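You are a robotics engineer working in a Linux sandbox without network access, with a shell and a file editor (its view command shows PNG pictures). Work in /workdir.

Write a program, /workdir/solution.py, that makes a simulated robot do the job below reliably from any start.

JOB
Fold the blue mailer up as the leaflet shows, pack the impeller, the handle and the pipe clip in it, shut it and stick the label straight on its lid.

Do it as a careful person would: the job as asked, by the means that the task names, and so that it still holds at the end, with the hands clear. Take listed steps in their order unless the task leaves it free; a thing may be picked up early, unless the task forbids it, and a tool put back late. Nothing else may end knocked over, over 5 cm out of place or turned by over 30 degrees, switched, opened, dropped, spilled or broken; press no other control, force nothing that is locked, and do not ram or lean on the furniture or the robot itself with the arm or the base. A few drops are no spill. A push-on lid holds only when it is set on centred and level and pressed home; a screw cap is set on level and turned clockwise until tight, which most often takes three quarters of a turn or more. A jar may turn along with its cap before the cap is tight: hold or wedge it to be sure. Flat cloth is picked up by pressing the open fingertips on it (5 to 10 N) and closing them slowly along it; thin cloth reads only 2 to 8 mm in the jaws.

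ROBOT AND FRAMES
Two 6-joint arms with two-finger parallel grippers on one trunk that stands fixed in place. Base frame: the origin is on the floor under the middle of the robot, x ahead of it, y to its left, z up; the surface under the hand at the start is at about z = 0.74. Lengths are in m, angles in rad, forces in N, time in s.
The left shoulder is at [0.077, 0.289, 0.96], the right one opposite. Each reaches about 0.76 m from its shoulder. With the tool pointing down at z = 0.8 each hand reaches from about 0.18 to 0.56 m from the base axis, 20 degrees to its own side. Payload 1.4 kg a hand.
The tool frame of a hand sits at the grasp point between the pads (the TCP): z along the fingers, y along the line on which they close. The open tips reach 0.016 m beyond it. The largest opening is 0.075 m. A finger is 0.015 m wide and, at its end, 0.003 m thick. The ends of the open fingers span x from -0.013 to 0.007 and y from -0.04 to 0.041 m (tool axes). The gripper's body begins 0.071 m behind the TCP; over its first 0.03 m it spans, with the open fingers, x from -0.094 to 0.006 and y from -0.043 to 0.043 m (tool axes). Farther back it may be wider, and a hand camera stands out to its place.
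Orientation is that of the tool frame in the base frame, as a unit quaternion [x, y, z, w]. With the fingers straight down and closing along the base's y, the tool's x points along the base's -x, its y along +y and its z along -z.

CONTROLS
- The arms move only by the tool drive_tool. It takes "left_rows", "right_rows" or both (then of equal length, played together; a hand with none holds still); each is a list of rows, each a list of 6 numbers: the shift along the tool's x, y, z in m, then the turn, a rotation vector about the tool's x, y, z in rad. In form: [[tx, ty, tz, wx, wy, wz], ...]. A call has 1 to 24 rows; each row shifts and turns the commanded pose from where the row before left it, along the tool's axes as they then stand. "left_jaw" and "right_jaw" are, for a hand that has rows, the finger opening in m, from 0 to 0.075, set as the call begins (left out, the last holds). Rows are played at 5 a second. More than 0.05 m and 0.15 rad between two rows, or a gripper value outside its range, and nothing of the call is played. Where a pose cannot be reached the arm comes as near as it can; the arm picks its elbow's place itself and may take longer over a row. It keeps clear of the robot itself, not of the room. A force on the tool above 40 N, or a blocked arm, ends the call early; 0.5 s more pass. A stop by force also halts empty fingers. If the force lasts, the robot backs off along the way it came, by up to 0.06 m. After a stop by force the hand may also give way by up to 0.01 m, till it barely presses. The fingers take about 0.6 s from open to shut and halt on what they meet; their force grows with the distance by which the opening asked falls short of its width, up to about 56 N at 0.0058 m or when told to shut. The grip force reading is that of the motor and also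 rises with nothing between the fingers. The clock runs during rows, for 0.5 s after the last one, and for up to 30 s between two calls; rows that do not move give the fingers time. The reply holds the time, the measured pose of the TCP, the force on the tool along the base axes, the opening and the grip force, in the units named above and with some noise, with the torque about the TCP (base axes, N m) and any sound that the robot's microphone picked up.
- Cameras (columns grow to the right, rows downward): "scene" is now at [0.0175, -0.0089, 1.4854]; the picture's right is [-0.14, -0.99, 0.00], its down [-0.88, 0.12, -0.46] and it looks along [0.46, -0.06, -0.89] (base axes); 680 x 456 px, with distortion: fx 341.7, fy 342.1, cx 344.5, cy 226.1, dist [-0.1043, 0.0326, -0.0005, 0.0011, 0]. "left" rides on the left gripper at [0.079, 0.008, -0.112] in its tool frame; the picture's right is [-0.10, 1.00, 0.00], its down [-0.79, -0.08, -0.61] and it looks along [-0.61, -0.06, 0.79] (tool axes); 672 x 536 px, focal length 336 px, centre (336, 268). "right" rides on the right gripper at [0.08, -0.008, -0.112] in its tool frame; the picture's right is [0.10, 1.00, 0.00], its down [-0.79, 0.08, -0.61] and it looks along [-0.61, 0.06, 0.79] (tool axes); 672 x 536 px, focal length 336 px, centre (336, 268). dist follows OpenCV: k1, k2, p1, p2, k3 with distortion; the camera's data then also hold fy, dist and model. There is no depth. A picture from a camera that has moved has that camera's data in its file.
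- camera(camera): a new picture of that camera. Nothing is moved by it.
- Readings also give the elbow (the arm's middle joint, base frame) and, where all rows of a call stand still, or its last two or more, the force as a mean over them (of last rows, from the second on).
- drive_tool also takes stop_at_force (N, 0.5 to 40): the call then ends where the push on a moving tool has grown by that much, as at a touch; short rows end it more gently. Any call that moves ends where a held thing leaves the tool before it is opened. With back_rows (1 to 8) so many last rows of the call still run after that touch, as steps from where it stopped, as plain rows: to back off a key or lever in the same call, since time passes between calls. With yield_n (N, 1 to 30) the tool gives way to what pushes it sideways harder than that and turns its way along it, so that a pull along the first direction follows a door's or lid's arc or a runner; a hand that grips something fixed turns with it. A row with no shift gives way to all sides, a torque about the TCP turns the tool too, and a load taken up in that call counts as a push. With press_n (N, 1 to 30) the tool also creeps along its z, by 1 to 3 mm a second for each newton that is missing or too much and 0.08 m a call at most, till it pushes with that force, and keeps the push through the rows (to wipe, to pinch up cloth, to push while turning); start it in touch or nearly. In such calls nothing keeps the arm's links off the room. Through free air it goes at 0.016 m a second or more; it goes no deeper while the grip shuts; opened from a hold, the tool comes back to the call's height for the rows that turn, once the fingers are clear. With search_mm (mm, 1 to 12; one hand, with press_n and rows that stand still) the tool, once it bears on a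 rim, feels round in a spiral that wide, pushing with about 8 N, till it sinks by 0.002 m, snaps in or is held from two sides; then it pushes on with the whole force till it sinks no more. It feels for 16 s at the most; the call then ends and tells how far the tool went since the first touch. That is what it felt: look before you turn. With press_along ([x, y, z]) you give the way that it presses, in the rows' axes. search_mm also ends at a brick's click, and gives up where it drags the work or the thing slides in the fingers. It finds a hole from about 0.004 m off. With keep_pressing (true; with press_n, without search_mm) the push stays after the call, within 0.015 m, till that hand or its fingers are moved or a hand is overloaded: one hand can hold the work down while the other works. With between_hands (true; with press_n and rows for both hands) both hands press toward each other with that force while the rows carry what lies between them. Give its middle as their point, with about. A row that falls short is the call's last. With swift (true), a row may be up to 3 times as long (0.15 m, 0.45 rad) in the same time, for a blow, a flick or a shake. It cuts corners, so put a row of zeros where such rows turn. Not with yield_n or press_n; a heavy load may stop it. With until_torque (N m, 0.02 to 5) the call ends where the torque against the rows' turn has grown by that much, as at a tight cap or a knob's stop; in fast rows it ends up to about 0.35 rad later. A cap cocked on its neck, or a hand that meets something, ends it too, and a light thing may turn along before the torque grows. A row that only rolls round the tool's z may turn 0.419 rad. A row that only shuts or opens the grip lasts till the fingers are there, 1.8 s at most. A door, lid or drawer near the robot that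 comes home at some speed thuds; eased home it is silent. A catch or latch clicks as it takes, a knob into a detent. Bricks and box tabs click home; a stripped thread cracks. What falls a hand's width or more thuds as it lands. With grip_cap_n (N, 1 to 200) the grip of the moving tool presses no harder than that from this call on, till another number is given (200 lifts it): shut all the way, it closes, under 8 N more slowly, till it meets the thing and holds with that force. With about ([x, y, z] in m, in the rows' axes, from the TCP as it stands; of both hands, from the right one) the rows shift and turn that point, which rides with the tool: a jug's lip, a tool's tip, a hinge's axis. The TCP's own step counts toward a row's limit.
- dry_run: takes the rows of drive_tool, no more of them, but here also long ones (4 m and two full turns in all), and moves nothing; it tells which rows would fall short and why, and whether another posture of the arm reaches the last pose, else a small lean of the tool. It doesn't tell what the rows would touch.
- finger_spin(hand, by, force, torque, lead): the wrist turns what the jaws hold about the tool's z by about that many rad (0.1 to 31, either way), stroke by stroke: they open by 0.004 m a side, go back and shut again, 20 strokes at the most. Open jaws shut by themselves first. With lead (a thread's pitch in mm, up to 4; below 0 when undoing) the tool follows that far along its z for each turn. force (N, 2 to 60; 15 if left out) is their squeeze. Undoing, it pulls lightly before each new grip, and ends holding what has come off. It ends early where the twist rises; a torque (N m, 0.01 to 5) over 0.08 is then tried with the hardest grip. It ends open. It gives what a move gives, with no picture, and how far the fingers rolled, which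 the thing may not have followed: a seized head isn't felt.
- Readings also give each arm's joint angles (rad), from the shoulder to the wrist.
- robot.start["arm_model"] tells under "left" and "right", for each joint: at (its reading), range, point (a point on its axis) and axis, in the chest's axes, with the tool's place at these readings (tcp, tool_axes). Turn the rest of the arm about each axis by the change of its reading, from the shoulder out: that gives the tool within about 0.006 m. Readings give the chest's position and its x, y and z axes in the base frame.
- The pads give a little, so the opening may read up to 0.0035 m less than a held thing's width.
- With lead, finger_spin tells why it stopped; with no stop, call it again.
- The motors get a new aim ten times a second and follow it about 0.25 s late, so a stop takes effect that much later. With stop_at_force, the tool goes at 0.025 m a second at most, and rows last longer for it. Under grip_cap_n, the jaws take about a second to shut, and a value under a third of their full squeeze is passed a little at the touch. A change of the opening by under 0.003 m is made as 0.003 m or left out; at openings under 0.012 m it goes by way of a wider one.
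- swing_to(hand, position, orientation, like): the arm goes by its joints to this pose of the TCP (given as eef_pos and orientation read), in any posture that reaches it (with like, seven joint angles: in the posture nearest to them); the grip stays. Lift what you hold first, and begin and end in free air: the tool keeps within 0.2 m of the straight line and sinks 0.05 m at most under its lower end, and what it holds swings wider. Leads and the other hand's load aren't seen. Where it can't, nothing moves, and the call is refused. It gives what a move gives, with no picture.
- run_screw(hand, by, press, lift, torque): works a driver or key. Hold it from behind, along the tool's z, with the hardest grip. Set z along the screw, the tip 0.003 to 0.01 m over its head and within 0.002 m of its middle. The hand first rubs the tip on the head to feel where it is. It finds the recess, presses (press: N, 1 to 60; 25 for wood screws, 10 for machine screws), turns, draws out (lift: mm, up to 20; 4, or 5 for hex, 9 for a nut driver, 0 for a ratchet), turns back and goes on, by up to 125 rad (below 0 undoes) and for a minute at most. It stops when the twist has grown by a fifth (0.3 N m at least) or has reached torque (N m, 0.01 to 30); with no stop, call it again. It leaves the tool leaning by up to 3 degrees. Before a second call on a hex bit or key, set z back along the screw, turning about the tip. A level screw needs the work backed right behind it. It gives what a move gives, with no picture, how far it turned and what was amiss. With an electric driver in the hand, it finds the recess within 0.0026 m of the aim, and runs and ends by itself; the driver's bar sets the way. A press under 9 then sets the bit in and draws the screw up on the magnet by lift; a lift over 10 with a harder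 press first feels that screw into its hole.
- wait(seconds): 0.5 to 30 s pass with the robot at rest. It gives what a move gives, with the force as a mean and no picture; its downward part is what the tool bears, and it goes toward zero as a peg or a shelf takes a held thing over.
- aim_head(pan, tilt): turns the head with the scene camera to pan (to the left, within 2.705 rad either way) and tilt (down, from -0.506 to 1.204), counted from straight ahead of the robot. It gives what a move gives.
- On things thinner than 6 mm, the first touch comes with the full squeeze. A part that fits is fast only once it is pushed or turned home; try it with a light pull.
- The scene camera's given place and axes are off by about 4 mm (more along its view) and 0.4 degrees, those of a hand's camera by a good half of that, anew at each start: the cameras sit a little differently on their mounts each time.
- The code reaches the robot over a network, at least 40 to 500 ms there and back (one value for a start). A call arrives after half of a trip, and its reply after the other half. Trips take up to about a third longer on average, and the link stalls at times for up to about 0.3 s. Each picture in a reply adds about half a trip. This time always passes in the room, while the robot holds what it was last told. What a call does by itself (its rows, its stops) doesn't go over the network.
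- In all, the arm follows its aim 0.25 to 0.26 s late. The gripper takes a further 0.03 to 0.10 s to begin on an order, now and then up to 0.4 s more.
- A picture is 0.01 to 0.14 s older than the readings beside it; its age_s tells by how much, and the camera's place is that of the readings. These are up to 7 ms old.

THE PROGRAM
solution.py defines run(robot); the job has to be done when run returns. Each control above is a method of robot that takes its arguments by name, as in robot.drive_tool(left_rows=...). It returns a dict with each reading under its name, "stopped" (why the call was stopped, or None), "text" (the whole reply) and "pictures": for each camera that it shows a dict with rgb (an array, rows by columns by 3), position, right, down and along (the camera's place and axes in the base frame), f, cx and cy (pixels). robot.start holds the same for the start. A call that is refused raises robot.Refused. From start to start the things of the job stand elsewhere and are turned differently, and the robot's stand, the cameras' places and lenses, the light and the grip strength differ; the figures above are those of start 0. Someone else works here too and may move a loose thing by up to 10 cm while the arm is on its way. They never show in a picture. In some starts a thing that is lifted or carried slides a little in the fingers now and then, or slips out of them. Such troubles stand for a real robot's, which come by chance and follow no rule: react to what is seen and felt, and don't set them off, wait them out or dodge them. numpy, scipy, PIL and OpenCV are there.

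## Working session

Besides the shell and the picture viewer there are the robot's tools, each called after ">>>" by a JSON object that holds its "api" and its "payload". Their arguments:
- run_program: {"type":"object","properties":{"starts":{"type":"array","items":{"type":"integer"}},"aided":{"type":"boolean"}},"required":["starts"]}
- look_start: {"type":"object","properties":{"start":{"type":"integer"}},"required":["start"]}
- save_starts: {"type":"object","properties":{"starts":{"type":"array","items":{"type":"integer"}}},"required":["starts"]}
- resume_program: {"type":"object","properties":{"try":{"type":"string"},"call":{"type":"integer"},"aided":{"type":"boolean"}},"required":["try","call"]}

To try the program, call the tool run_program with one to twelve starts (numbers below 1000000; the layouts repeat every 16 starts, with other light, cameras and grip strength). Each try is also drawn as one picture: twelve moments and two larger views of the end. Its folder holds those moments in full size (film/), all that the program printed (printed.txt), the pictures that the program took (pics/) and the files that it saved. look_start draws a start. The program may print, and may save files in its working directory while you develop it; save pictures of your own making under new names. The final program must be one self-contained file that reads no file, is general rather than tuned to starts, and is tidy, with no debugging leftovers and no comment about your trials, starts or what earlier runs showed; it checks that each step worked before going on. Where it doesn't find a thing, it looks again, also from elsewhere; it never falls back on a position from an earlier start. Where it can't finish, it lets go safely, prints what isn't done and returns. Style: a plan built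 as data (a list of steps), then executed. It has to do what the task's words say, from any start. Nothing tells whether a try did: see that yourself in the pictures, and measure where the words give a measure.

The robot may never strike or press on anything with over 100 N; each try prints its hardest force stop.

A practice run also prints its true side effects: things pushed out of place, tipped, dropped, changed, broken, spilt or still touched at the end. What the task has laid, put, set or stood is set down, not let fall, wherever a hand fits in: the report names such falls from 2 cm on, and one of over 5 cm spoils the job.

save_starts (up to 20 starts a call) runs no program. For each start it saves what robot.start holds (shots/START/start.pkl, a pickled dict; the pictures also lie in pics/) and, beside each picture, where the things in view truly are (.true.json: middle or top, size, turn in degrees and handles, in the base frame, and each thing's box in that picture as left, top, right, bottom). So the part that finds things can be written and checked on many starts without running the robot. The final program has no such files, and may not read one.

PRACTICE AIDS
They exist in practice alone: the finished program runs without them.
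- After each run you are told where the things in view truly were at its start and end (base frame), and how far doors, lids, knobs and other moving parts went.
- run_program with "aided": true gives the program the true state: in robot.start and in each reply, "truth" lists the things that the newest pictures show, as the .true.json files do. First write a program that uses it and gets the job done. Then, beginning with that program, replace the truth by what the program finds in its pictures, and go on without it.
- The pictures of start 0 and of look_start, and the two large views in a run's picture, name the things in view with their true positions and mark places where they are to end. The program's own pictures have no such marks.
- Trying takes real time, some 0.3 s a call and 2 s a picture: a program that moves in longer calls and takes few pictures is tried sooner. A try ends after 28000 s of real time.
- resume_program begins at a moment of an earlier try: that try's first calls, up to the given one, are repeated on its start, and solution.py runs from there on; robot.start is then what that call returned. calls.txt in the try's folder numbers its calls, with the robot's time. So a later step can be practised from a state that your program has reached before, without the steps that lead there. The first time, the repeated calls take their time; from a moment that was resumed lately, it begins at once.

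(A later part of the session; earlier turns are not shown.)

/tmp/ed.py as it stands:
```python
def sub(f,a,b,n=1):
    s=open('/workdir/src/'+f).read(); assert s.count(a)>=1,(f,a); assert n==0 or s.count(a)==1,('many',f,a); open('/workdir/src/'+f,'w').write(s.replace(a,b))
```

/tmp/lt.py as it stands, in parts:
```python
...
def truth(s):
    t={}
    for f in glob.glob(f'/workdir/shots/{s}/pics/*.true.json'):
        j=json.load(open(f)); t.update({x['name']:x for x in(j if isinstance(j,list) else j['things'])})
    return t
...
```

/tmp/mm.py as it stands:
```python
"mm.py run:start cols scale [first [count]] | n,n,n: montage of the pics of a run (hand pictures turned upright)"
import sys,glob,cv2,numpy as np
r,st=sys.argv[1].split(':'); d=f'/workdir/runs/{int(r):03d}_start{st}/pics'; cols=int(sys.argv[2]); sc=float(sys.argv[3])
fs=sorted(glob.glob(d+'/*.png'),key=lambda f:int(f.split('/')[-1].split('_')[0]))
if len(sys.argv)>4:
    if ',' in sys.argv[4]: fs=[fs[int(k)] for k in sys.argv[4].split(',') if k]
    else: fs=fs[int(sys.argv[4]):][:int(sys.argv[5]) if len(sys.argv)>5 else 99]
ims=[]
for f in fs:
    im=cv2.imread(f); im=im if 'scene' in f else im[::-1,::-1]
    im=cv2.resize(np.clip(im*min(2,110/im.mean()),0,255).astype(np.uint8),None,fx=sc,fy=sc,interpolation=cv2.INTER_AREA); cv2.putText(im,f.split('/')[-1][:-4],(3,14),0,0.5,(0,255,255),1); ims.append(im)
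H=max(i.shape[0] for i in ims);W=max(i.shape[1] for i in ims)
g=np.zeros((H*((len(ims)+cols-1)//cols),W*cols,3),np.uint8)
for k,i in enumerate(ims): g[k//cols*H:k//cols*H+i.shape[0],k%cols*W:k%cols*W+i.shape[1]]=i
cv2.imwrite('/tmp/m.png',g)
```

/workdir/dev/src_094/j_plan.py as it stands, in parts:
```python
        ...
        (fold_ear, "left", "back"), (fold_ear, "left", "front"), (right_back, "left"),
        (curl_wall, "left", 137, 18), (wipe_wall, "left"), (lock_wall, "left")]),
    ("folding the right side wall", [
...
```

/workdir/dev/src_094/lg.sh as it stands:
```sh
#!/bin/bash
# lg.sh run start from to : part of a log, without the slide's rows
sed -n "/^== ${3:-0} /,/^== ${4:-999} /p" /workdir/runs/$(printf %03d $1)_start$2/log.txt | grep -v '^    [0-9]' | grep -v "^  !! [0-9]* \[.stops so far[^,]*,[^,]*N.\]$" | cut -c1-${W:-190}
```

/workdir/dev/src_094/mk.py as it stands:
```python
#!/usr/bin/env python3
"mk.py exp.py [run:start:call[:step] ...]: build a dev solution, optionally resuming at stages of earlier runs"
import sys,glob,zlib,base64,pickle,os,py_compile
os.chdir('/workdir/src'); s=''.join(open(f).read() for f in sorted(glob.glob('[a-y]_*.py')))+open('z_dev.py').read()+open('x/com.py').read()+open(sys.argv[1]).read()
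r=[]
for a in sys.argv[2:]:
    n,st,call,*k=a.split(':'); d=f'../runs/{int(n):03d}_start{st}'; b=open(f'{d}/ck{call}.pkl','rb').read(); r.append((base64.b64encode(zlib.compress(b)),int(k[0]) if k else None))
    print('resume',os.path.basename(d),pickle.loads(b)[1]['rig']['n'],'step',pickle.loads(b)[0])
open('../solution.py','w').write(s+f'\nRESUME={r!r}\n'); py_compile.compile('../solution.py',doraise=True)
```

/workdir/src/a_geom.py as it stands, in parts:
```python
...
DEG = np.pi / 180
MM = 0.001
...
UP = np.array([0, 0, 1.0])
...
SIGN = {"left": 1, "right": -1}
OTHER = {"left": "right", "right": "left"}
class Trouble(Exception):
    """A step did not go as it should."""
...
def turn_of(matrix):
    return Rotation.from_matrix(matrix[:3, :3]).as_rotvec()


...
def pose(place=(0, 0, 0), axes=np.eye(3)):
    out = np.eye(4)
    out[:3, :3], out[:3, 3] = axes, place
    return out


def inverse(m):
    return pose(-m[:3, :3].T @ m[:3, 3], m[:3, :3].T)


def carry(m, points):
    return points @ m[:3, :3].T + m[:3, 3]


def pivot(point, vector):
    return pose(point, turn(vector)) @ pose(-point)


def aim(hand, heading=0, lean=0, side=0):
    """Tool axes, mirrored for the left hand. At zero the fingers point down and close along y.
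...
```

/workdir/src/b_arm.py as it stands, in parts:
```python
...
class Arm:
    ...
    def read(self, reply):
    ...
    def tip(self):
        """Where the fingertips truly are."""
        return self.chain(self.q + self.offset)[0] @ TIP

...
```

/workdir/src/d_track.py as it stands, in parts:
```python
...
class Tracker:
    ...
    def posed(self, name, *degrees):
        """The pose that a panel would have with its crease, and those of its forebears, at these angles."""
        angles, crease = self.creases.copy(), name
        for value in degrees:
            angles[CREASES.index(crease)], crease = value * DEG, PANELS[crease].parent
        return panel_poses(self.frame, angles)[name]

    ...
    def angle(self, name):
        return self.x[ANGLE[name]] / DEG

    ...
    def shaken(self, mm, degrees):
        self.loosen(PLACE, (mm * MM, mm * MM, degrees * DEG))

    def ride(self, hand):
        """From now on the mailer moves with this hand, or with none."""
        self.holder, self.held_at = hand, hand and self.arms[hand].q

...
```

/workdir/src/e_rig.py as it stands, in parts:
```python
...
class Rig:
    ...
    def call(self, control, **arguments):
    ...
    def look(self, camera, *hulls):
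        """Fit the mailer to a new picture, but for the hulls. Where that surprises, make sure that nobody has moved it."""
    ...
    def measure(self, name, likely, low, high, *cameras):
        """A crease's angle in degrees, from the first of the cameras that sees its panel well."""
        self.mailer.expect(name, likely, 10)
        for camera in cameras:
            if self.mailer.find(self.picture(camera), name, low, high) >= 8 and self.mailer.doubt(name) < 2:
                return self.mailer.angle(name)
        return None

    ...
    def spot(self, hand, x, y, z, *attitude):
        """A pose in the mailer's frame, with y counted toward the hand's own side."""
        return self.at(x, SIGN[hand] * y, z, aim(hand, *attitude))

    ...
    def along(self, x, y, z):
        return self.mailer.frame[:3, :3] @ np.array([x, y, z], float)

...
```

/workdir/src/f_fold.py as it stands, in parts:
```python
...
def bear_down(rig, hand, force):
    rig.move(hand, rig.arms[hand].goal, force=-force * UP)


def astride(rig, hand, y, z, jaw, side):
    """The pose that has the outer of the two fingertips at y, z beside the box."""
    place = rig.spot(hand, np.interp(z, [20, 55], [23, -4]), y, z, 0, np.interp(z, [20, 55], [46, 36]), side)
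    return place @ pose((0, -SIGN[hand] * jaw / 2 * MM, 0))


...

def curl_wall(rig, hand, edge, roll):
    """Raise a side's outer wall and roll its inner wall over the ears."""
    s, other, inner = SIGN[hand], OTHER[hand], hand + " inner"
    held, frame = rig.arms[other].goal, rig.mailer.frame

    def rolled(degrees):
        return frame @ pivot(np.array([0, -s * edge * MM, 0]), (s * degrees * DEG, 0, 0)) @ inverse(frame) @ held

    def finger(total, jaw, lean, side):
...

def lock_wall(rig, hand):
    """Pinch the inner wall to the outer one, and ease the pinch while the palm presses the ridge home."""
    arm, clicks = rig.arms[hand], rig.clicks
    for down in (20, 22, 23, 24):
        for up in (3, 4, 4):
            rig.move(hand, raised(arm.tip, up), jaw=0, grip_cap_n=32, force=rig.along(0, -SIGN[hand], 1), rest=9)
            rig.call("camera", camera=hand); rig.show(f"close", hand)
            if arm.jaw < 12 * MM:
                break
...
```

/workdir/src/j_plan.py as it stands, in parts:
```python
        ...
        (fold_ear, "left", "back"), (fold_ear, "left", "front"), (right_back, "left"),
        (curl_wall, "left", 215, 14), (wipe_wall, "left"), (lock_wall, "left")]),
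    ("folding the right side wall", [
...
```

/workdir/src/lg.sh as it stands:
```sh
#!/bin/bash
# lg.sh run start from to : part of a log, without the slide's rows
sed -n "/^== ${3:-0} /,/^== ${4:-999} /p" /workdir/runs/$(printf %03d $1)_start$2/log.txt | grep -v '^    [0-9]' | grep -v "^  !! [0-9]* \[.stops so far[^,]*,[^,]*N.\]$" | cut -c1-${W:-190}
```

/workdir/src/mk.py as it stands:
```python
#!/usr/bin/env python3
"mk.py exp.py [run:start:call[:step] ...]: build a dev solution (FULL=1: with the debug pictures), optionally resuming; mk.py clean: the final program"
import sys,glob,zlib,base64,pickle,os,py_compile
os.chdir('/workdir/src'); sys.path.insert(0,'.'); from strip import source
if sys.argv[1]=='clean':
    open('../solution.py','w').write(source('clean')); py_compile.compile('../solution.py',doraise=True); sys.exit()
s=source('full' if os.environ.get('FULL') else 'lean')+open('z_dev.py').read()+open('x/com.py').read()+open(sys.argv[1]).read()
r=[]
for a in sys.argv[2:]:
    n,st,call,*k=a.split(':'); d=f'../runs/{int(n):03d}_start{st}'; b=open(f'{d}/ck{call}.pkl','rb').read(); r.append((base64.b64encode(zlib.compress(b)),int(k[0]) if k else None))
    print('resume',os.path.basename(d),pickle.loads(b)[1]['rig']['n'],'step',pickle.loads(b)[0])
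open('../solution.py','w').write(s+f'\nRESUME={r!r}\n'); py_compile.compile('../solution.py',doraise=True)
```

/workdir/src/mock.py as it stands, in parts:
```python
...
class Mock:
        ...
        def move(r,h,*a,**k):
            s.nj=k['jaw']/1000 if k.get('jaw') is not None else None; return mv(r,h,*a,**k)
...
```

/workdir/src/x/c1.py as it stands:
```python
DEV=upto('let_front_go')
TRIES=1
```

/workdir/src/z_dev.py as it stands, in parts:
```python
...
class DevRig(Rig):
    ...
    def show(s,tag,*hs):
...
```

>>> {"api": "resume_program", "payload": {"try": "103_start140", "call": 360, "aided": true}}

```text
start 140: the program ran to its end; ended at 805 s after 47 calls; force stops 0; side effects: none; picture: runs/106_start140/film.png
truly, at the start (base frame, m): blue mailer middle [0.272, 0.047, 0.741], turned -117.0 degrees; impeller middle [0.475, 0.272, 0.748], turned 91.0 degrees; blue mailer inside top [0.276, 0.045, 0.743], turned -117.0 degrees; handle middle [0.223, 0.278, 0.748], turned -165.0 degrees; pipe clip middle [0.334, 0.328, 0.748], turned -176.0 degrees; label middle [0.42, -0.373, 0.815], turned -98.0 degrees; blue mailer right outer wall middle [0.217, -0.062, 0.741], turned to -0.0 degrees (shut 90.0, open 0.0); blue mailer right back ear middle [0.302, -0.091, 0.741], turned to 0.0 degrees (shut 90.0, open 0.0); blue mailer right wall top middle [0.2, -0.096, 0.741], turned to 0.0 degrees (shut 90.0, open 0.0); blue mailer back wall middle [0.353, 0.006, 0.741], turned to -0.0 degrees (shut 90.0, open 0.0); blue mailer left inner wall middle [0.361, 0.223, 0.741], turned to 0.0 degrees (shut 90.0, open 0.0); blue mailer left front ear middle [0.242, 0.186, 0.741], turned to -0.0 degrees (shut 90.0, open 0.0); blue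 mailer left wall top middle [0.344, 0.19, 0.741], turned to 0.0 degrees (shut 90.0, open 0.0); blue mailer right inner wall middle [0.184, -0.128, 0.741], turned to 0.0 degrees (shut 90.0, open 0.0); blue mailer front wall middle [0.192, 0.088, 0.741], turned to 0.0 degrees (shut 90.0, open 0.0); blue mailer left outer wall middle [0.328, 0.157, 0.741], turned to -0.0 degrees (shut 90.0, open 0.0)
truly, at the end (base frame, m): blue mailer middle [0.439, 0.07, 0.742], turned -90.0 degrees; impeller middle [0.441, 0.409, 0.748], turned 10.0 degrees; blue mailer inside top [0.443, 0.07, 0.743], turned -90.0 degrees; handle middle [0.548, 0.407, 0.748], turned 99.0 degrees; pipe clip middle [0.339, 0.412, 0.748], turned -171.0 degrees; label middle [0.42, -0.373, 0.815], turned -98.0 degrees; label feeder middle [0.457, -0.379, 0.777], turned -98.0 degrees; blue mailer left inner wall middle [0.439, 0.267, 0.742], turned to -0.0 degrees (shut 90.0, open 0.0); blue mailer left front ear middle [0.384, 0.163, 0.782], turned to 72.3 degrees (shut 90.0, open 0.0); blue mailer left lid wing middle [0.522, 0.172, 0.861], turned to 10.4 degrees (shut 90.0, open 0.0); blue mailer left wall top middle [0.439, 0.23, 0.742], turned to 0.0 degrees (shut 90.0, open 0.0); blue mailer left outer wall middle [0.439, 0.193, 0.742], turned to 0.1 degrees (shut 90.0, open 0.0); blue mailer left back ear middle [0.481, 0.165, 0.779], turned to 66.8 degrees (shut 90.0, open 0.0); blue mailer tuck flap middle [0.548, 0.07, 0.943], turned to 1.2 degrees (shut 90.0, open 0.0)
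truly, parts that move: blue mailer right outer wall turns from 90 (shut) to 0 (open) degrees: -0 at the start, -0 to 2.3 on the way, -0 at the end; blue mailer right back ear turns from 90 (shut) to 0 (open) degrees: 0 at the start, -0.6 to 0 on the way, -0.6 at the end; blue mailer right wall top turns from 90 (shut) to 0 (open) degrees: 0 at the start, 0 to 1.1 on the way, 0.9 at the end; blue mailer back wall turns from 90 (shut) to 0 (open) degrees: -0 at the start, -0 to 83.1 on the way, 74.8 at the end; blue mailer left inner wall turns from 90 (shut) to 0 (open) degrees: 0 at the start, -0.1 to 0 on the way, -0 at the end; blue mailer left front ear turns from 90 (shut) to 0 (open) degrees: -0 at the start, -0 to 98.4 on the way, 72.3 at the end; blue mailer left wall top turns from 90 (shut) to 0 (open) degrees: 0 at the start, -0.2 to 0 on the way, 0 at the end; blue mailer right inner wall turns from 90 (shut) to 0 (open) degrees: 0 at the start, 0 to 1.1 on the way, 1.1 at the end
EXC 20 @398 the left wall isn't between the fingers ['lock_wall']
END 20 407
```

```bash
cd /workdir/src; W=220 ./lg.sh 106 140 18 21; ls ../runs/106_start140/pics | head -20; python3 /tmp/mm.py 106:140 3 0.7 0 9
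```

```text
== 18 curl_wall left 215 14 @360 t=734
rolled [12.7 -0.5 -0.6] #367 l:[  4.9 246.2  51.6] F[ 0  0 -2] j0.0/40 r:[-57.9 -44.   80.9] F[ 4  2 -2] j2.1/56 box(413,47,-3,t21) e(14,26,1) back=75 front=63 ro=2
under #369 l:[  0.6 183.8  41.1] F[ 3  3 -2] j0.0/39 
level #373 l:[  5.5 176.4  41.5] F[ 3  2 -3] j0.0/40 r:[-56.5 -25.7  35.7] F[-2 -2  6] j2.2/56 box(421,71,-2) e(5,9,1) front=85 ro=0
up #375 l:[ -3.5  93.  119.2] F[ 3  1 -2] j0.0/40 box(422,71,-2) e(4,9,1) 
== 19 wipe_wall left @378 t=760
wipe 57 48 [ 8.3 -0.1  2.5] #380 l:[-17.9  57.5  63.3] F[ 0  0 -3] j48.1/0 lfe=96
wipe 56 38 [12.7 -0.2  6. ] #382 l:[-11.2  58.2  54.9] F[-3  1  1] j38.1/0 
wipe 50 34 [12.8 -0.2  7.2] #384 l:[-0.4 55.5 48.5] F[-3  2  1] j34.1/0 lfe=98
wipe 40 32 [13.2 -0.2  9.4] #386 l:[ 6.9 59.6 36.5] F[1 2 2] j31.1/0 lfe=94
wipe 28 30 [12.8 -0.2  9.8] #388 l:[17.4 63.4 27.3] F[ 0 -1  2] j31.1/0 lfe=91
wipe 20 30 [11.  -0.2  8.9] #390 l:[26.  64.4 21.6] F[1 0 2] j31.1/0 lbe=77 lfe=89
wipe 19 30 [10.  -0.1  7.6] #392 l:[24.8 64.3 21.1] F[0 0 3] j31.1/0 
== 20 lock_wall left @392 t=773 l-res [-10.   11.3   2.7 -25.   56.    2.1]
close #394 l:[25.7 52.1 31.6] F[ 1  0 -4] j0.0/44 
left #397 l:[ -1.1 163.7 126.6] F[ 0 -2 -3] j74.7/0 lbe=67 lfe=72
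  measure left outer likely 3 -> 2.2+-1.0 true 0.6 #398 box(422,72,-2) e(8,8,2) 
EXC 20 @398 the left wall isn't between the fingers ['lock_wall']
Trouble in folding the left side wall: the left wall isn't between the fingers.
Not done: folding the left side wall; folding the right side wall.
END 20 407
411_scene.json
411_scene.png
414_left.json
414_left.png
417_left.json
417_left.png
418_right.json
418_right.png
420_left.json
420_left.png
424_left.json
424_left.png
426_left.json
426_left.png
431_left.json
431_left.png
433_left.json
433_left.png
435_left.json
435_left.png
```

View /tmp/m.png

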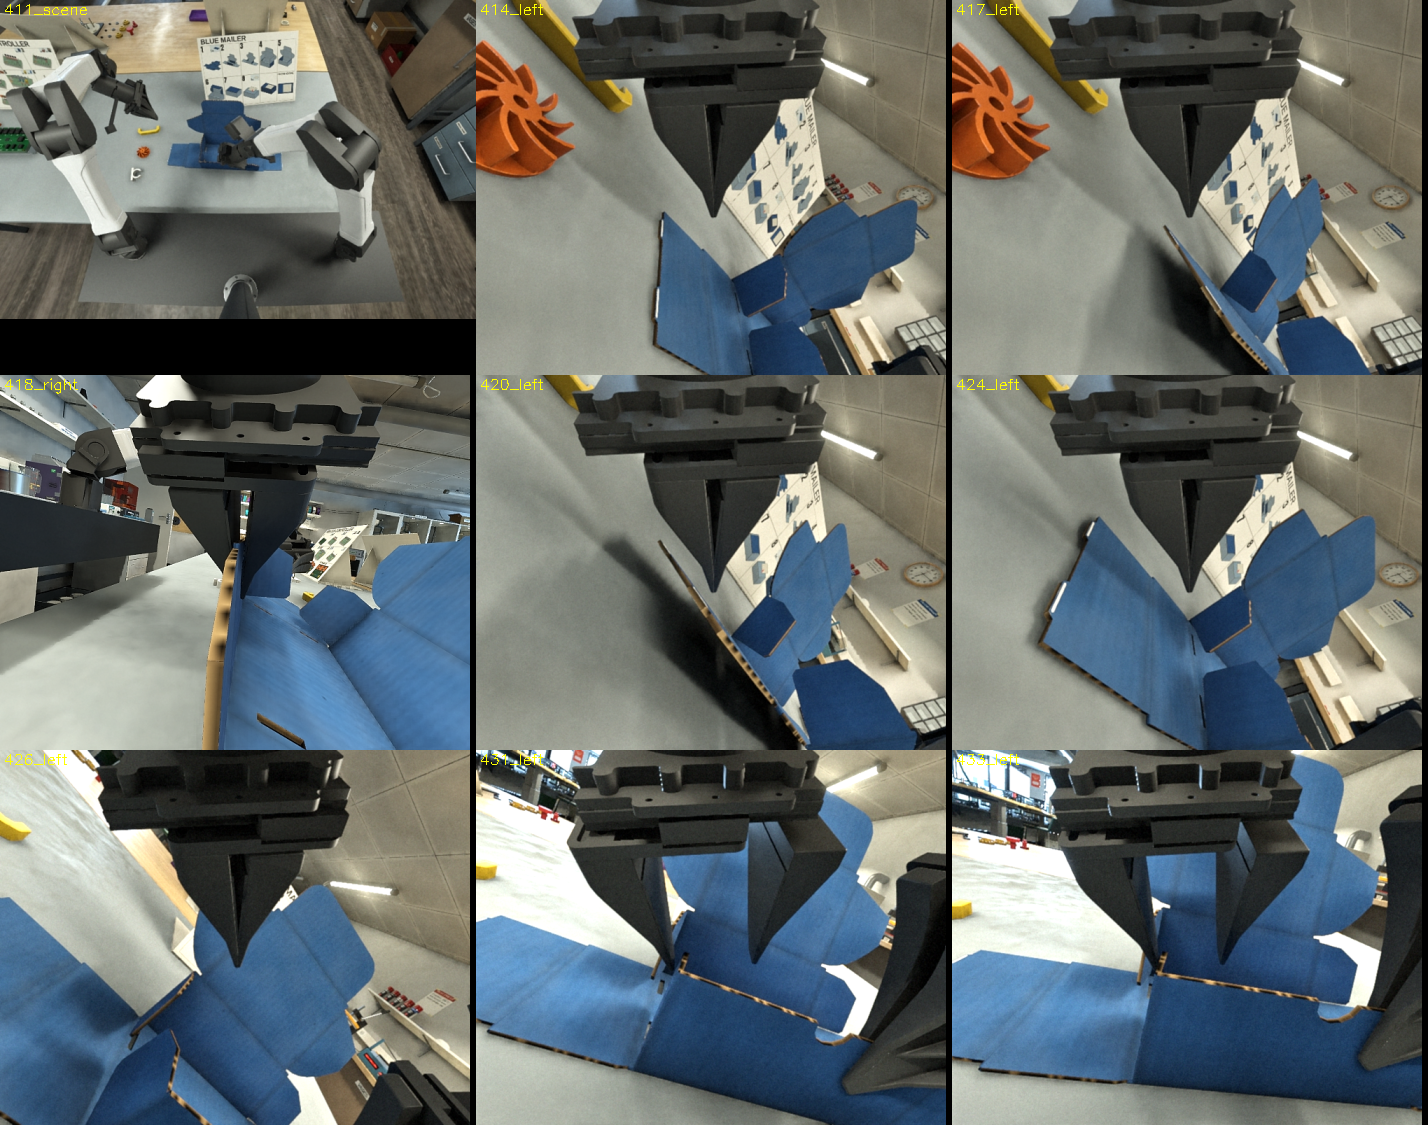

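```bash
cd /workdir/src; grep -E "^(up|held|== 18|EXC|stock)" ../runs/103_start140/log.txt | cut -c1-220; sed -n '/^class Tracker/,$p' d_track.py
```

```text
up #181 l:[133.5  59.7 137.6] F[ 5  1 -6] j75.0/0 back=52 lw=17 lid=7
held #297 r:[-56.4 -26.5  34. ] F[-2 -1  9] j2.2/56 box(418,66,-2) e(7,7,1) back=67 front=84
== 18 curl_wall left 137 18 @360 t=734
up #369 l:[ -3.7  94.9 120.5] F[ 3  1 -2] j0.0/41 box(424,73,-3,t6) e(5,13,3) back=76 front=84 lo=6
EXC 20 @413 the tabs of the left wall didn't click ['lock_wall']
stock front63/? back73/? lid2/? tuck3/1.1 lo6/0.1 lt-10/0.1 li-0/-0.1 lfe90/63.6 lbe81/68.6 lw9/10.4 ro6/? rt-0/? ri-1/? rfe1/? rbe-3/? rw-2/? #431 box(436,72,0) e(1,10,1) 
held #444 r:[-56.  -21.9  46.9] F[-3 -2 13] j2.5/56 box(437,74,0) e(5,9,1) front=82
== 18 curl_wall left 137 18 @466 t=966
up #475 l:[ -2.6  93.4 123.6] F[ 3  1 -1] j0.0/40 box(436,74,0) e(3,11,1) lfe=65 lo=5 lt=28
EXC 20 @519 the tabs of the left wall didn't click ['lock_wall']
stock front63/? back74/? lid3/? tuck4/1.1 lo8/5.4 lt32/27.4 li-3/-1.1 lfe90/42.6 lbe81/67.9 lw14/10.5 ro8/? rt-2/? ri-2/? rfe2/? rbe-2/? rw-2/? #538 
held #551 r:[-54.4 -27.   45.4] F[-4 -3 10] j2.6/56 
== 18 curl_wall left 137 18 @573 t=1199
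up #582 l:[ -4.4  92.6 121.4] F[ 3  1 -2] j0.0/43 box(441,78,3) e(4,11,2) 
EXC 20 @626 the tabs of the left wall didn't click ['lock_wall']
stock front63/? back77/? lid2/? tuck4/1.4 lo6/6.2 lt32/27.9 li-3/-0.2 lfe91/42.6 lbe81/65.5 lw14/10.5 ro8/? rt-1/? ri-2/? rfe1/? rbe-4/? rw-5/? #643 box(454,79,6) e(4,10,0) 
held #656 r:[-60.2 -23.2  47. ] F[-2 -1 11] j2.5/56 box(455,79,4) e(9,9,2) 
held #680 r:[-58.9 -36.5  39.1] F[-3 -1 11] j2.2/56 box(419,69,-1) e(6,10,1) 
== 18 curl_wall left 137 18 @702 t=1472
up #711 l:[ -4.2  93.5 122.9] F[ 3  2 -1] j0.0/40 box(421,66,-1) e(5,12,1) 
EXC 20 @753 the tabs of the left wall didn't click ['lock_wall']
class Tracker:
    """A Kalman filter over the mailer's place and creases and the errors of arms and cameras.

    It fits the outlines of the panels to the edges of the blue in a picture."""

    def __init__(self, arms):
        self.arms = arms
        sigma = np.full(MOUNT["scene"][-1] + 1, 0.3 * DEG)
        for hand in HANDS:
            sigma[OFFSET[hand]] = 0.02, 0.025, 0.025, 0.025, 0.035, 0.04
            sigma[MOUNT[hand]] = [0.002] * 3 + [0.25 * DEG] * 3
        sigma[MOUNT["scene"]] = [0.003, 0.003, 0.005] + [0.35 * DEG] * 3
        self.x, self.cov = np.zeros(len(sigma)), np.diag(sigma ** 2)
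        self.seen_at = {hand: (arms[hand].q, arms[hand].load) for hand in HANDS}
        self.holder = self.held_at = None
        self.laden, self.settled = set(), set()

    @property
    def frame(self):
        return pose((*self.x[:2], TABLE), turn((0, 0, self.x[2])))

    @property
    def creases(self):
        return self.x[3:3 + len(CREASES)]

    @property
    def poses(self):
        return panel_poses(self.frame, self.creases)

    def posed(self, name, *degrees):
        """The pose that a panel would have with its crease, and those of its forebears, at these angles."""
        angles, crease = self.creases.copy(), name
        for value in degrees:
            angles[CREASES.index(crease)], crease = value * DEG, PANELS[crease].parent
        return panel_poses(self.frame, angles)[name]

    def distance(self, points, frame=None):
        """How far points are from the card, with the mailer as it lies or in another frame."""
        gaps = []
        for name, m in panel_poses(self.frame if frame is None else frame, self.creases).items():
            local = carry(inverse(m), points)
            beside = np.maximum((local @ PANELS[name].normals.T - PANELS[name].reach).max(1), 0)
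            gaps.append(np.hypot(beside, local[:, 2]))
        return np.min(gaps, 0) - CARD / 2

    def angle(self, name):
        return self.x[ANGLE[name]] / DEG

    def doubt(self, name):
        return np.sqrt(self.cov[ANGLE[name], ANGLE[name]]) / DEG

    def loosen(self, index, sigma):
        self.cov[index, index] += np.square(sigma)

    def expect(self, name, degrees, within):
        k = ANGLE[name]
        self.cov[k, :] = self.cov[:, k] = 0
        self.x[k], self.cov[k, k] = degrees * DEG, (within * DEG) ** 2

    def settle(self, name, degrees, within):
        """Note that a crease has its last shape."""
        self.expect(name, degrees, within)
        self.settled.add(name)

    def shaken(self, mm, degrees):
        self.loosen(PLACE, (mm * MM, mm * MM, degrees * DEG))

    def ride(self, hand):
        """From now on the mailer moves with this hand, or with none."""
        self.holder, self.held_at = hand, hand and self.arms[hand].q

    def follow_holder(self):
        if self.holder:
            arm = self.arms[self.holder]
            before, now = (arm.chain(q + arm.offset)[0] for q in (self.held_at, arm.q))
            spin = turn_of(now[:3, :3] @ before[:3, :3].T)[2]
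            self.x[:2] = (now[:3, 3] + turn((0, 0, spin)) @ (self.frame - before)[:3, 3])[:2]
            self.x[2] += spin
            self.held_at = arm.q

    def place_camera(self, view):
        """Put the view where the camera truly is; returns the axes and points of the arm's joints."""
        mount = self.x[MOUNT[view.name]]
        view.pose = view.told @ pose(mount[:3], turn(mount[3:]))
        for hand, arm in self.arms.items():
            arm.offset = self.x[OFFSET[hand]]
        if view.name in HANDS:
            arm = self.arms[view.name]
            true, points, axes = arm.chain(arm.q + arm.offset)
            view.pose = true @ inverse(arm.chain(arm.q)[0]) @ view.pose
            return axes, points

    def prepare(self, view, *hulls):
        if view.name in HANDS:
            arm, (q, load) = self.arms[view.name], self.seen_at[view.name]
            self.loosen(OFFSET[view.name], PLAY * min(1.3, 0.15 + np.linalg.norm(arm.q - q) / 0.5))
            self.loosen(OFFSET[view.name], np.minimum(0.012, 0.25 * np.abs(arm.load - load)))
            self.seen_at[view.name] = arm.q, arm.load
        self.place_camera(view)
        plinth = np.array(list(product((0, PLINTH[0] + 0.008), np.linspace(-0.46, 0.46, 9), PLINTH[1:])))
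        hulls = [*hulls] if view.name in HANDS else [*hulls, plinth]
        for hand, arm in self.arms.items():
            parts, camera = arm.hulls()
            hulls += parts[:3] if hand == view.name else parts + [camera]
        view.hide(hulls)
        view.weigh()

    def outline(self, view, wanted=slice(None)):
        """The rim points that should show as edges: index, place, pixel, normal, pixels per metre."""
        poses = self.poses
        index = np.arange(len(RIM))[wanted]
        m = np.array(list(poses.values()))[RIM_PANEL[index]]
        points = np.einsum("nij,nj->ni", m[:, :3, :3], RIM[index]) + m[:, :3, 3]
        out, face = np.einsum("nij,nj->ni", m[:, :3, :3], RIM_OUT[index]), m[:, :3, 2]
        sight = view.eye - points
        far = np.linalg.norm(sight, axis=1)
        sight /= far[:, None]
        facing = (face * sight).sum(1)
        points = points + face * np.sign(facing)[:, None] * CARD / 2
        across = np.cross(np.cross(out, face), sight)
        across *= (np.sign((across * out).sum(1)) / (np.linalg.norm(across, axis=1) + 1e-9))[:, None]
        pixels = view.project(points)
        along = view.project(points + np.cross(out, face) * MM) - pixels
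        normals = along[:, ::-1] * (1, -1) / (np.linalg.norm(along, axis=1)[:, None] + 1e-9)
        scale = ((view.project(points + across * MM) - pixels) * normals).sum(1) / MM
        normals *= np.sign(scale)[:, None]
        scale = np.abs(scale)
        gap = across * (3 / (scale + 1e-9))[:, None]
        ok = (view.depth(points) > 0.03) & (np.abs(facing) > 0.12) & ~view.covered(pixels)
        ok &= np.abs(first_hit(poses, view.eye, points - gap) - 1) * far < 0.001 + 5 / (scale * np.abs(facing) + 1e-9)
        behind = first_hit(poses, view.eye, points + gap)
        ok &= np.isinf(behind) | (RIM_CUT[index] & ((out * sight).sum(1) * CARD * scale > 1.2) & (behind > 1))
        return index[ok], points[ok], pixels[ok], normals[ok], (across * scale[:, None])[ok]

    def slopes(self, view, index, points, gain):
        """How each edge moves in the picture with each unknown."""
        moment = np.cross(points, gain)

        def turning(axes, pivots):
            return moment @ axes.T + gain @ np.cross(pivots, axes).T

        poses, jac = self.poses, np.zeros((len(index), len(self.x)))
        jac[:, :2] = gain[:, :2]
        jac[:, 2:3] = turning(np.array([[0, 0, 1.0]]), self.frame[:3, 3])
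        axes = np.array([poses[n][:3, :3] @ PANELS[n].axis for n in CREASES])
        pivots = np.array([carry(poses[n], PANELS[n].point) for n in CREASES])
        jac[:, 3:3 + len(CREASES)] = turning(axes, pivots) * RIM_MOVED[index]
        if view.name in HANDS:
            jac[:, OFFSET[view.name]] = -turning(*self.place_camera(view))
        jac[:, MOUNT[view.name]] = -np.c_[gain @ view.pose[:3, :3], turning(view.pose[:3, :3].T, view.eye)]
        return jac

    def fit(self, view, wanted=slice(None), rounds=9):
        """Update from one picture. Returns, for the rim points in view, their index and whether they match."""
        start, prior = self.x.copy(), np.linalg.inv(self.cov)
        information = prior
        for k in range(rounds):
            self.place_camera(view)
            index, points, pixels, normals, gain = self.outline(view, wanted)
            if len(index) < 8:
                return index, np.zeros(len(index), bool)
            jac, scale = self.slopes(view, index, points, gain), np.linalg.norm(gain, axis=1)
            noise = np.hypot(0.5, scale * np.where(RIM_CUT[index], 0.5, 1.2) * MM)
            spread = np.sqrt(((jac @ self.cov) * jac).sum(1)) * 0.6 ** k
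            miss = view.blue_ends(pixels, normals, np.clip(3 * spread, 1.5 + 2 * noise, 45))
            ok = np.isfinite(miss)
            step, loose = np.zeros(len(start)), np.hypot(noise, 0.6 * spread)[ok]
            for _ in range(4):
                weight = 0.25 / noise[ok] ** 2 / (1 + ((miss[ok] - jac[ok] @ step) / loose) ** 2) ** 2
                weight *= (noise[ok] / loose) ** 1
                information = prior + jac[ok].T @ (weight[:, None] * jac[ok])
                step = np.linalg.solve(information, jac[ok].T @ (weight * miss[ok]) + prior @ (start - self.x))
            self.x = self.x + step
        self.cov = np.linalg.inv(information)
        self.place_camera(view)
        return index, np.abs(np.nan_to_num(miss, nan=99)) < 0.7 + 1.5 * noise

    def overlap(self, view, k=None, steps=(0,)):
        """How well the panels cover the blue and nothing else, with unknown k changed by each of the steps."""
        poses, still = self.poses, np.zeros(view.evidence.shape, np.uint8)
        corners = {name: carry(m, PANELS[name].corners) for name, m in poses.items()}
        crease = CREASES[k - 3] if k is not None and k > 2 else None
        moving = [name for name in PANELS if crease is None or hangs_on(name, crease)]
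        for name in PANELS.keys() - moving:
            view.paint(still, corners[name])
        scores = []
        for step in steps:
            if crease:
                panel = PANELS[crease]
                change = pivot(carry(poses[crease], panel.point), poses[crease][:3, :3] @ panel.axis * step)
            else:
                change = pivot(self.frame[:3, 3], (0, 0, step)) if k == 2 else pose(np.eye(3)[k or 0] * step)
            mask = still.copy()
            for name in moving:
                view.paint(mask, carry(change, corners[name]))
            scores.append(cv2.sumElems(view.evidence * mask)[0])
        return np.array(scores)

    def agreement(self, view):
        """The share of blue where the mailer should show bare, or 1 if little of it is in view."""
        masks = np.zeros((2, *view.evidence.shape), np.uint8)
        for name, m in self.poses.items():
            view.paint(masks[int(name in self.laden)], carry(m, PANELS[name].corners))
        seen = view.evidence[masks[0] > masks[1]]
        return (np.maximum(seen, 0).sum() + 100) / (np.abs(seen).sum() + 100)

    def relocate(self, view, xs, ys, yaws):
        """Search the mailer, folded as it is, from a grid of places. Returns how well it fits there."""
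        def score(place):
            self.x[PLACE] = place
            return self.overlap(view)[0]

        def climb(place):
            for size in (1, 0.5, 0.25, 0.12):
                steps = size * np.vstack([np.zeros(3), np.diag([0.03, 0.03, 0.25]), -np.diag([0.03, 0.03, 0.25])])
                for _ in range(6):
                    k = np.argmax([score(place + step) for step in steps])
                    place = place + steps[k]
                    if k == 0:
                        break
            return place

        starts = sorted(product(xs, ys, np.multiply(yaws, DEG)), key=score)[-8:]
        self.x[PLACE] = max((climb(np.array(place)) for place in starts), key=score)
        self.x[2] = (self.x[2] + np.pi) % (2 * np.pi) - np.pi
        self.cov[PLACE, :] = self.cov[:, PLACE] = 0
        self.shaken(8, 3)
        self.update(view)
        return self.agreement(view)

    def search_near(self, view, reach=0.06, swing=15):
        """Search the mailer round the place where it should be, so many metres and degrees either way."""
        x, y, yaw = (self.x[PLACE] + np.outer((-1, 0, 1), (reach, reach, swing * DEG))).T
        return self.relocate(view, x, y, yaw / DEG)

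    def surprise(self, view):
        """The one change of the place or of a crease that explains the blue best: gain, unknown, new value."""
        options = []
        for k in (*PLACE, *(ANGLE[name] for name in CREASES if name not in self.settled)):
            if k < 2:
                steps = np.array([-25, -16, -10, -5, 5, 10, 16, 25]) * MM
            elif k == 2:
                steps = np.array([-9, -5, -2.5, 2.5, 5, 9]) * DEG
            else:
                steps = np.array([-100, -80, -60, -45, -33, -24, -16, -10, -5, 5, 10, 16, 24, 33, 45, 60, 80]) * DEG
                steps = steps[np.abs(self.x[k] + steps - 66 * DEG) < 80 * DEG]
            scores = self.overlap(view, k, np.r_[0, steps])
            gains = scores[1:] - scores[0] - 8 * np.log1p(steps ** 2 / self.cov[k, k]) - 10 * np.abs(steps)
            options.append((gains.max(), k, self.x[k] + steps[gains.argmax()]))
        return max(options)

    def update(self, view):
        """Update from one picture, giving up beliefs that it plainly contradicts. Returns as fit does."""
        start, cov = self.x.copy(), self.cov.copy()
        result = self.fit(view)
        for _ in range(4):
            gain, k, value = self.surprise(view)
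            if gain < 0:
                break
            kept, score = (self.x, self.cov), self.overlap(view)[0] + result[1].sum()
            start[k], cov[k, :], cov[:, k] = value, 0, 0
            cov[k, k] = (4 * MM if k < 2 else 2 * DEG if k == 2 else 5 * DEG) ** 2
            self.x, self.cov = start.copy(), cov.copy()
            other = self.fit(view)
            if self.overlap(view)[0] + other[1].sum() < score + 20:
                self.x, self.cov = kept
                self.place_camera(view)
                break
            result = other
        return result

    def find(self, view, name, low, high):
        """Search a crease's angle between two bounds; returns how many points of its outline show."""
        moved = RIM_MOVED[:, CREASES.index(name)]
        before, scores = self.angle(name), {}
        self.fit(view, ~moved, 6)
        for degrees in np.arange(low, high + 1, 1.5):
            self.x[ANGLE[name]] = degrees * DEG
            index, _, pixels, normals, gain = self.outline(view, moved)
            if len(index):
                radius = 1.5 + 2.5 * MM * np.linalg.norm(gain, axis=1)
                near = np.nan_to_num(1 - (view.blue_ends(pixels, normals, radius) / radius) ** 2)
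                scores[degrees] = (near - 0.25).sum()
        if not scores or max(scores.values()) < 3:
            self.expect(name, before, (high - low) / 4)
            return 0
        self.expect(name, max(scores, key=scores.get), 3)
        index, match = self.fit(view)
        return int(match[moved[index]].sum())
```

```bash
cd /workdir/src; python3 - <<'EOF'
import sys; sys.path.insert(0,'/tmp')
from ed import sub
s=open('f_fold.py').read()
a=s.index('def curl_wall'); b=s.index('def lock_wall')
s=s[:a]+'''def get_under(rig, hand, edge, roll):
    """Roll the held box about a line, edge mm to the holder's side, and put the fingers under its flat side wall."""
    s, other = SIGN[hand], OTHER[hand]

    def rolled(degrees):
        return frame @ pivot(np.array([0, -s * edge * MM, 0]), (s * degrees * DEG, 0, 0)) @ inverse(frame) @ held

    for _ in range(3):
        rig.move(hand, rig.spot(hand, -32, 250, 25, 0, 15, 54), jaw=0, settle=1)
        rig.look(hand)
        bear_down(rig, other, 3)
        held, frame, grip = rig.arms[other].goal, rig.mailer.frame, rig.arms[other].q
        rig.mailer.ride(None)
        rig.move(other, [rolled(roll * k / 3) for k in (1, 2, 3)], force=-UP, swing=3)
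        rig.call("camera", camera=hand); rig.call("camera", camera="scene"); rig.show(f"rolled {turn_of(rig.arms[other].tip@inverse(held))@frame[:3,:3]/DEG} {rig.hts()}", hand, other)
        rig.move(hand, [rig.spot(hand, x, y, z, 0, 15, side) for x, y, z, side in ((-32, 212, 25, 54), (-8, 185, 45, 64))], step=12)
        rig.call("camera", camera=hand); rig.show("under", hand)
        rig.move(other, [rolled(roll * k / 3) for k in (2, 1, 0)], force=-4 * UP, swing=3)
        rig.mailer.holder, rig.mailer.held_at = other, grip
        for force in (15, 8):
            bear_down(rig, other, force)
        rig.mailer.shaken(3, 1)
        rig.call("camera", camera=hand); rig.show("level", hand, other)
        lifted = rig.measure(hand + " outer", 22, -5, 45, "scene")
        if lifted is None or lifted > 10:
            return
    raise Trouble(f"the fingers don't get under the {hand} wall")


def curl_wall(rig, hand, edge, roll):
    """Raise a side's outer wall and roll its inner wall over the ears."""
    s, inner = SIGN[hand], hand + " inner"

    def finger(total, jaw, lean, side):
        """The pose that has the inner finger on the inner wall, at total degrees from flat."""
        curl = max(0, total - 90) / 2
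        point = carry(rig.mailer.posed(inner, curl, curl, min(90, total)), np.array([-4, s * 203, -3]) * MM)
        axes = rig.mailer.frame[:3, :3] @ aim(hand, 0, lean, side)
        return pose(point + axes[:, 1] * s * (jaw / 2 + 2) * MM, axes)

    if rig.mailer.angle(hand + " top") + rig.mailer.angle(inner) > 45:
        rig.move(hand, [astride(rig, hand, 185, z, 60, 52) for z in (110, 50)], jaw=60, settle=1)
        rig.look(hand)
        return rig.move(hand, [astride(rig, hand, y, z, 60, side) for y, z, side in ((140, 46, 48), (115, 54, 42), (92, 57, 36))],
                        step=6, force=rig.along(0, -s * 1.5, -0.5))
    get_under(rig, hand, edge, roll)
    rig.move(hand, [finger(a, 0, lean, side) for a, lean, side in ((35, 15, 64), (50, 20, 64), (70, 30, 60), (88, 36, 55))],
             step=9, force=rig.along(0, -s * 0.7, 0.5))
    rig.call("camera", camera=hand); rig.show("up", hand)
    rig.move(hand, finger(92, 60, 36, 52), step=10)
    rig.move(hand, finger(100, 60, 36, 52), jaw=60, step=4, rest=3)
    rig.move(hand, [finger(130, 60, 36, 45), finger(158, 60, 36, 36)], step=6, force=rig.along(0, -s * 1.5, -1))


'''+s[b:]
open('f_fold.py','w').write(s)
sub('j_plan.py','(curl_wall, "left", 215, 14)','(curl_wall, "left", 137, 18)')
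open('x/com.py','a').write('''
DevRig.hts=lambda s:' '.join(f"{n}{(s.truth.get('blue mailer'+(' '+k if k else ''),{}).get('centre',[0,0,0.74])[2]-0.74)*1e3:.0f}" for n,k in(('li','left inner wall'),('lo','left outer wall'),('b',''),('ro','right outer wall'),('ri','right inner wall')))
''')
EOF
FULL=1 ./mk.py x/c1.py 103:140:360
```

```text
resume 103_start140 360 step 18
```

>>> {"api": "resume_program", "payload": {"try": "103_start140", "call": 360, "aided": true}}

```text
start 140: the program ran to its end; ended at 826 s after 70 calls; force stops 1, the hardest at 40 N; side effects: wp mailer front is still touched; wp mailer left side is still touched; wp mailer left inner is still touched; picture: runs/107_start140/film.png
truly, at the start (base frame, m): blue mailer middle [0.272, 0.047, 0.741], turned -117.0 degrees; impeller middle [0.475, 0.272, 0.748], turned 91.0 degrees; blue mailer inside top [0.276, 0.045, 0.743], turned -117.0 degrees; handle middle [0.223, 0.278, 0.748], turned -165.0 degrees; pipe clip middle [0.334, 0.328, 0.748], turned -176.0 degrees; label middle [0.42, -0.373, 0.815], turned -98.0 degrees; blue mailer right outer wall middle [0.217, -0.062, 0.741], turned to -0.0 degrees (shut 90.0, open 0.0); blue mailer right back ear middle [0.302, -0.091, 0.741], turned to 0.0 degrees (shut 90.0, open 0.0); blue mailer right wall top middle [0.2, -0.096, 0.741], turned to 0.0 degrees (shut 90.0, open 0.0); blue mailer back wall middle [0.353, 0.006, 0.741], turned to -0.0 degrees (shut 90.0, open 0.0); blue mailer left inner wall middle [0.361, 0.223, 0.741], turned to 0.0 degrees (shut 90.0, open 0.0); blue mailer left front ear middle [0.242, 0.186, 0.741], turned to -0.0 degrees (shut 90.0, open 0.0); blue mailer left wall top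 middle [0.344, 0.19, 0.741], turned to 0.0 degrees (shut 90.0, open 0.0); blue mailer right inner wall middle [0.184, -0.128, 0.741], turned to 0.0 degrees (shut 90.0, open 0.0); blue mailer front wall middle [0.192, 0.088, 0.741], turned to 0.0 degrees (shut 90.0, open 0.0); blue mailer left outer wall middle [0.328, 0.157, 0.741], turned to -0.0 degrees (shut 90.0, open 0.0)
truly, at the end (base frame, m): blue mailer middle [0.43, 0.063, 0.746], turned -93.0 degrees; impeller middle [0.441, 0.409, 0.748], turned 10.0 degrees; blue mailer inside top [0.434, 0.063, 0.748], turned -93.0 degrees; handle middle [0.548, 0.407, 0.748], turned 99.0 degrees; pipe clip middle [0.339, 0.412, 0.748], turned -171.0 degrees; blue mailer left outer wall middle [0.432, 0.151, 0.78], turned to 90.3 degrees (shut 90.0, open 0.0); blue mailer left inner wall middle [0.431, 0.145, 0.782], turned to 99.4 degrees (shut 90.0, open 0.0); blue mailer left back ear middle [0.464, 0.146, 0.782], turned to 89.9 degrees (shut 90.0, open 0.0); blue mailer left wall top middle [0.429, 0.148, 0.814], turned to 80.9 degrees (shut 90.0, open 0.0); blue mailer left front ear middle [0.399, 0.15, 0.777], turned to 89.9 degrees (shut 90.0, open 0.0); blue mailer front wall middle [0.37, 0.066, 0.775], turned to 87.9 degrees (shut 90.0, open 0.0); blue mailer right front ear middle [0.365, -0.044, 0.774], turned to 1.0 degrees (shut 90.0, open 0.0); blue mailer back wall middle [0.485, 0.06, 0.785], turned to 87.7 degrees (shut 90.0, open 0.0); blue mailer left lid wing middle [0.482, 0.162, 0.873], turned to 10.4 degrees (shut 90.0, open 0.0); blue mailer right outer wall middle [0.424, -0.059, 0.746], turned to 0.5 degrees (shut 90.0, open 0.0); blue mailer lid middle [0.481, 0.061, 0.874], turned to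 0.2 degrees (shut 90.0, open 0.0)
truly, parts that move: blue mailer right outer wall turns from 90 (shut) to 0 (open) degrees: -0 at the start, -0 to 2.3 on the way, 0.5 at the end; blue mailer right back ear turns from 90 (shut) to 0 (open) degrees: 0 at the start, -0.6 to 0 on the way, -0.6 at the end; blue mailer right wall top turns from 90 (shut) to 0 (open) degrees: 0 at the start, 0 to 0.9 on the way, 0.8 at the end; blue mailer back wall turns from 90 (shut) to 0 (open) degrees: -0 at the start, -0 to 87.7 on the way, 87.7 at the end; blue mailer left inner wall turns from 90 (shut) to 0 (open) degrees: 0 at the start, -0.1 to 123 on the way, 99.4 at the end; blue mailer left front ear turns from 90 (shut) to 0 (open) degrees: -0 at the start, -0 to 110.6 on the way, 89.9 at the end; blue mailer left wall top turns from 90 (shut) to 0 (open) degrees: 0 at the start, -0.2 to 80.9 on the way, 80.9 at the end; blue mailer right inner wall turns from 90 (shut) to 0 (open) degrees: 0 at the start, 0 to 0 on the way, 0 at the end
END 22 430
```

```bash
cd /workdir/src; W=240 ./lg.sh 107 140 18 23; python3 /tmp/mm.py 107:140 3 0.7 1 9
```

```text
== 18 curl_wall left 137 18 @360 t=734
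rolled [15.7  0.8 -1.2] li34 lo29 b20 ro13 ri2 #367 l:[-24.5 248.5  26.8] F[ 1  1 -2] j0.0/40 r:[-61.2 -50.3  62.8] F[ 3  3 -1] j2.2/56 box(412,41,-4,t11) e(14,32,2) back=77 front=76 ro=2
under #369 l:[ -3.2 188.2  46.9] F[-2 -1  2] j0.0/40 li=3 lo=6 lt=3
level #373 l:[ -4.6 184.6  48. ] F[-3 -1  1] j0.0/40 r:[-56.3 -26.   35.2] F[-1 -3  6] j2.1/56 box(425,66,-3) e(4,9,1) front=84 li=6 lo=24 lt=7 ro=0
  measure left outer likely 22 -> 26.6+-1.7 true 24.3 #374 
up #376 l:[ -1.3  94.4 119.1] F[ 2  2 -2] j0.0/40 lbe=88 lo=84
== 19 wipe_wall left @379 t=762
wipe 57 48 [-0.6  0.  -4.5] #381 l:[-2.9 61.8 75. ] F[0 3 1] j48.1/0 lbe=99 lfe=106 li=14 lo=92 lt=60
wipe 56 38 [-1.3  0.  -6.3] #383 l:[-2.8 63.  63.6] F[-3  6  6] j38.5/2 lbe=102 lfe=110 li=35 lt=66
  !! 384 ['stopped in row 6 (left hand): the held thing left the tool; the commanded pose is now the measured one']
wipe 50 34 [-1.6  0.  -5.6] #387 l:[ 0.  64.2 49.3] F[-2  4  5] j33.8/2 box(425,65,-3) e(6,9,1) lbe=95 lfe=91 li=78 lt=57
wipe 40 32 [ 0.6 -0.  -4.3] #389 l:[ 4.1 65.3 37.8] F[-2  2  7] j31.4/3 lfe=93 li=95 lt=53
  !! 390 ['stopped in row 2 (left hand): the held thing left the tool; the commanded pose is now the measured one']
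wipe 28 30 [ 3.4 -0.1 -2.3] #393 l:[11.7 68.6 24.7] F[-3  3  9] j29.1/3 box(425,65,-3) e(7,9,1) lbe=89 lfe=89 li=108 lo=89 lt=50
wipe 20 30 [ 7.2 -0.2 -1.5] #395 l:[16.6 70.  18.6] F[-5  1 12] j29.5/5 li=110
wipe 19 30 [ 8.6 -0.3 -1.3] #397 l:[17.6 69.1 18.7] F[-9  3 12] j29.5/5 box(429,64,-4) e(5,9,2) back=78
== 20 lock_wall left @397 t=782 l-res [-14.8  34.8 -18.2 -44.   11.5 -16. ]
close #399 l:[18.2 75.3 20.6] F[ 1  4 -4] j8.5/33 li=123 lt=56
press 20 #400 l:[15.4 80.6 14.2] F[-10   3  27] j8.6/33 back=80
  !! 401 ['stopped in row 1 (left hand): the force on the tool passed its limit at 40 N (the readings are from after the stop); the commanded pose is now the measured one']
  !! 402 ['stopped in row 2 (left hand): the held thing left the tool; the commanded pose is now the measured one']
eased 13 #405 l:[13.1 78.  14.1] F[ 0  0 22] j12.8/2 box(429,63,-4) e(7,11,2) li=117 lt=59
eased 0 #407 l:[13.5 78.9 14.1] F[-1  2 23] j8.5/33 box(430,63,-4) e(6,11,2) lt=62
eased 13 #409 l:[13.5 77.1 13.9] F[-2  1 21] j12.6/1 back=82 li=113 lt=63
eased 0 #411 l:[13.2 78.7 13.8] F[-2  1 22] j8.6/33 box(430,63,-3) e(6,11,1) li=115 lt=65
eased 13 #413 l:[13.5 77.8 13.7] F[-1 -1 20] j12.8/0 box(430,63,-4) e(6,11,2) li=108 lt=68
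close #416 l:[15.8 75.8 20.7] F[ 1  1 -2] j8.6/36 box(430,64,-3) e(6,10,1) li=117 lt=62
press 22 #417 l:[12.  80.5 12.6] F[-8  2 26] j8.5/36 
eased 13 #419 l:[11.4 78.7 11.3] F[-4  1 25] j12.6/1 li=108 lt=69
eased 0 #421 l:[11.6 79.3 11.3] F[-3  3 26] j8.6/37 box(431,63,-3) e(6,10,1) li=110
eased 13 #423 l:[12.5 77.7 11.4] F[-4  1 26] j12.6/0 
eased 0 #425 l:[11.8 78.7 11.4] F[-3  2 26] j8.6/37 
  !! 426 ['heard: click, click']
eased 13 #427 l:[12.3 78.3 11. ] F[-2  0 24] j12.6/0 li=99 lt=80
== 21 hold_wall left @428 t=822
wall held #430 l:[14.5 77.4 23.3] F[6 0 2] j8.8/34 box(430,63,-3,t5) e(7,10,1) back=88 front=88
== 22 stop @430 t=826
END 22 430
```

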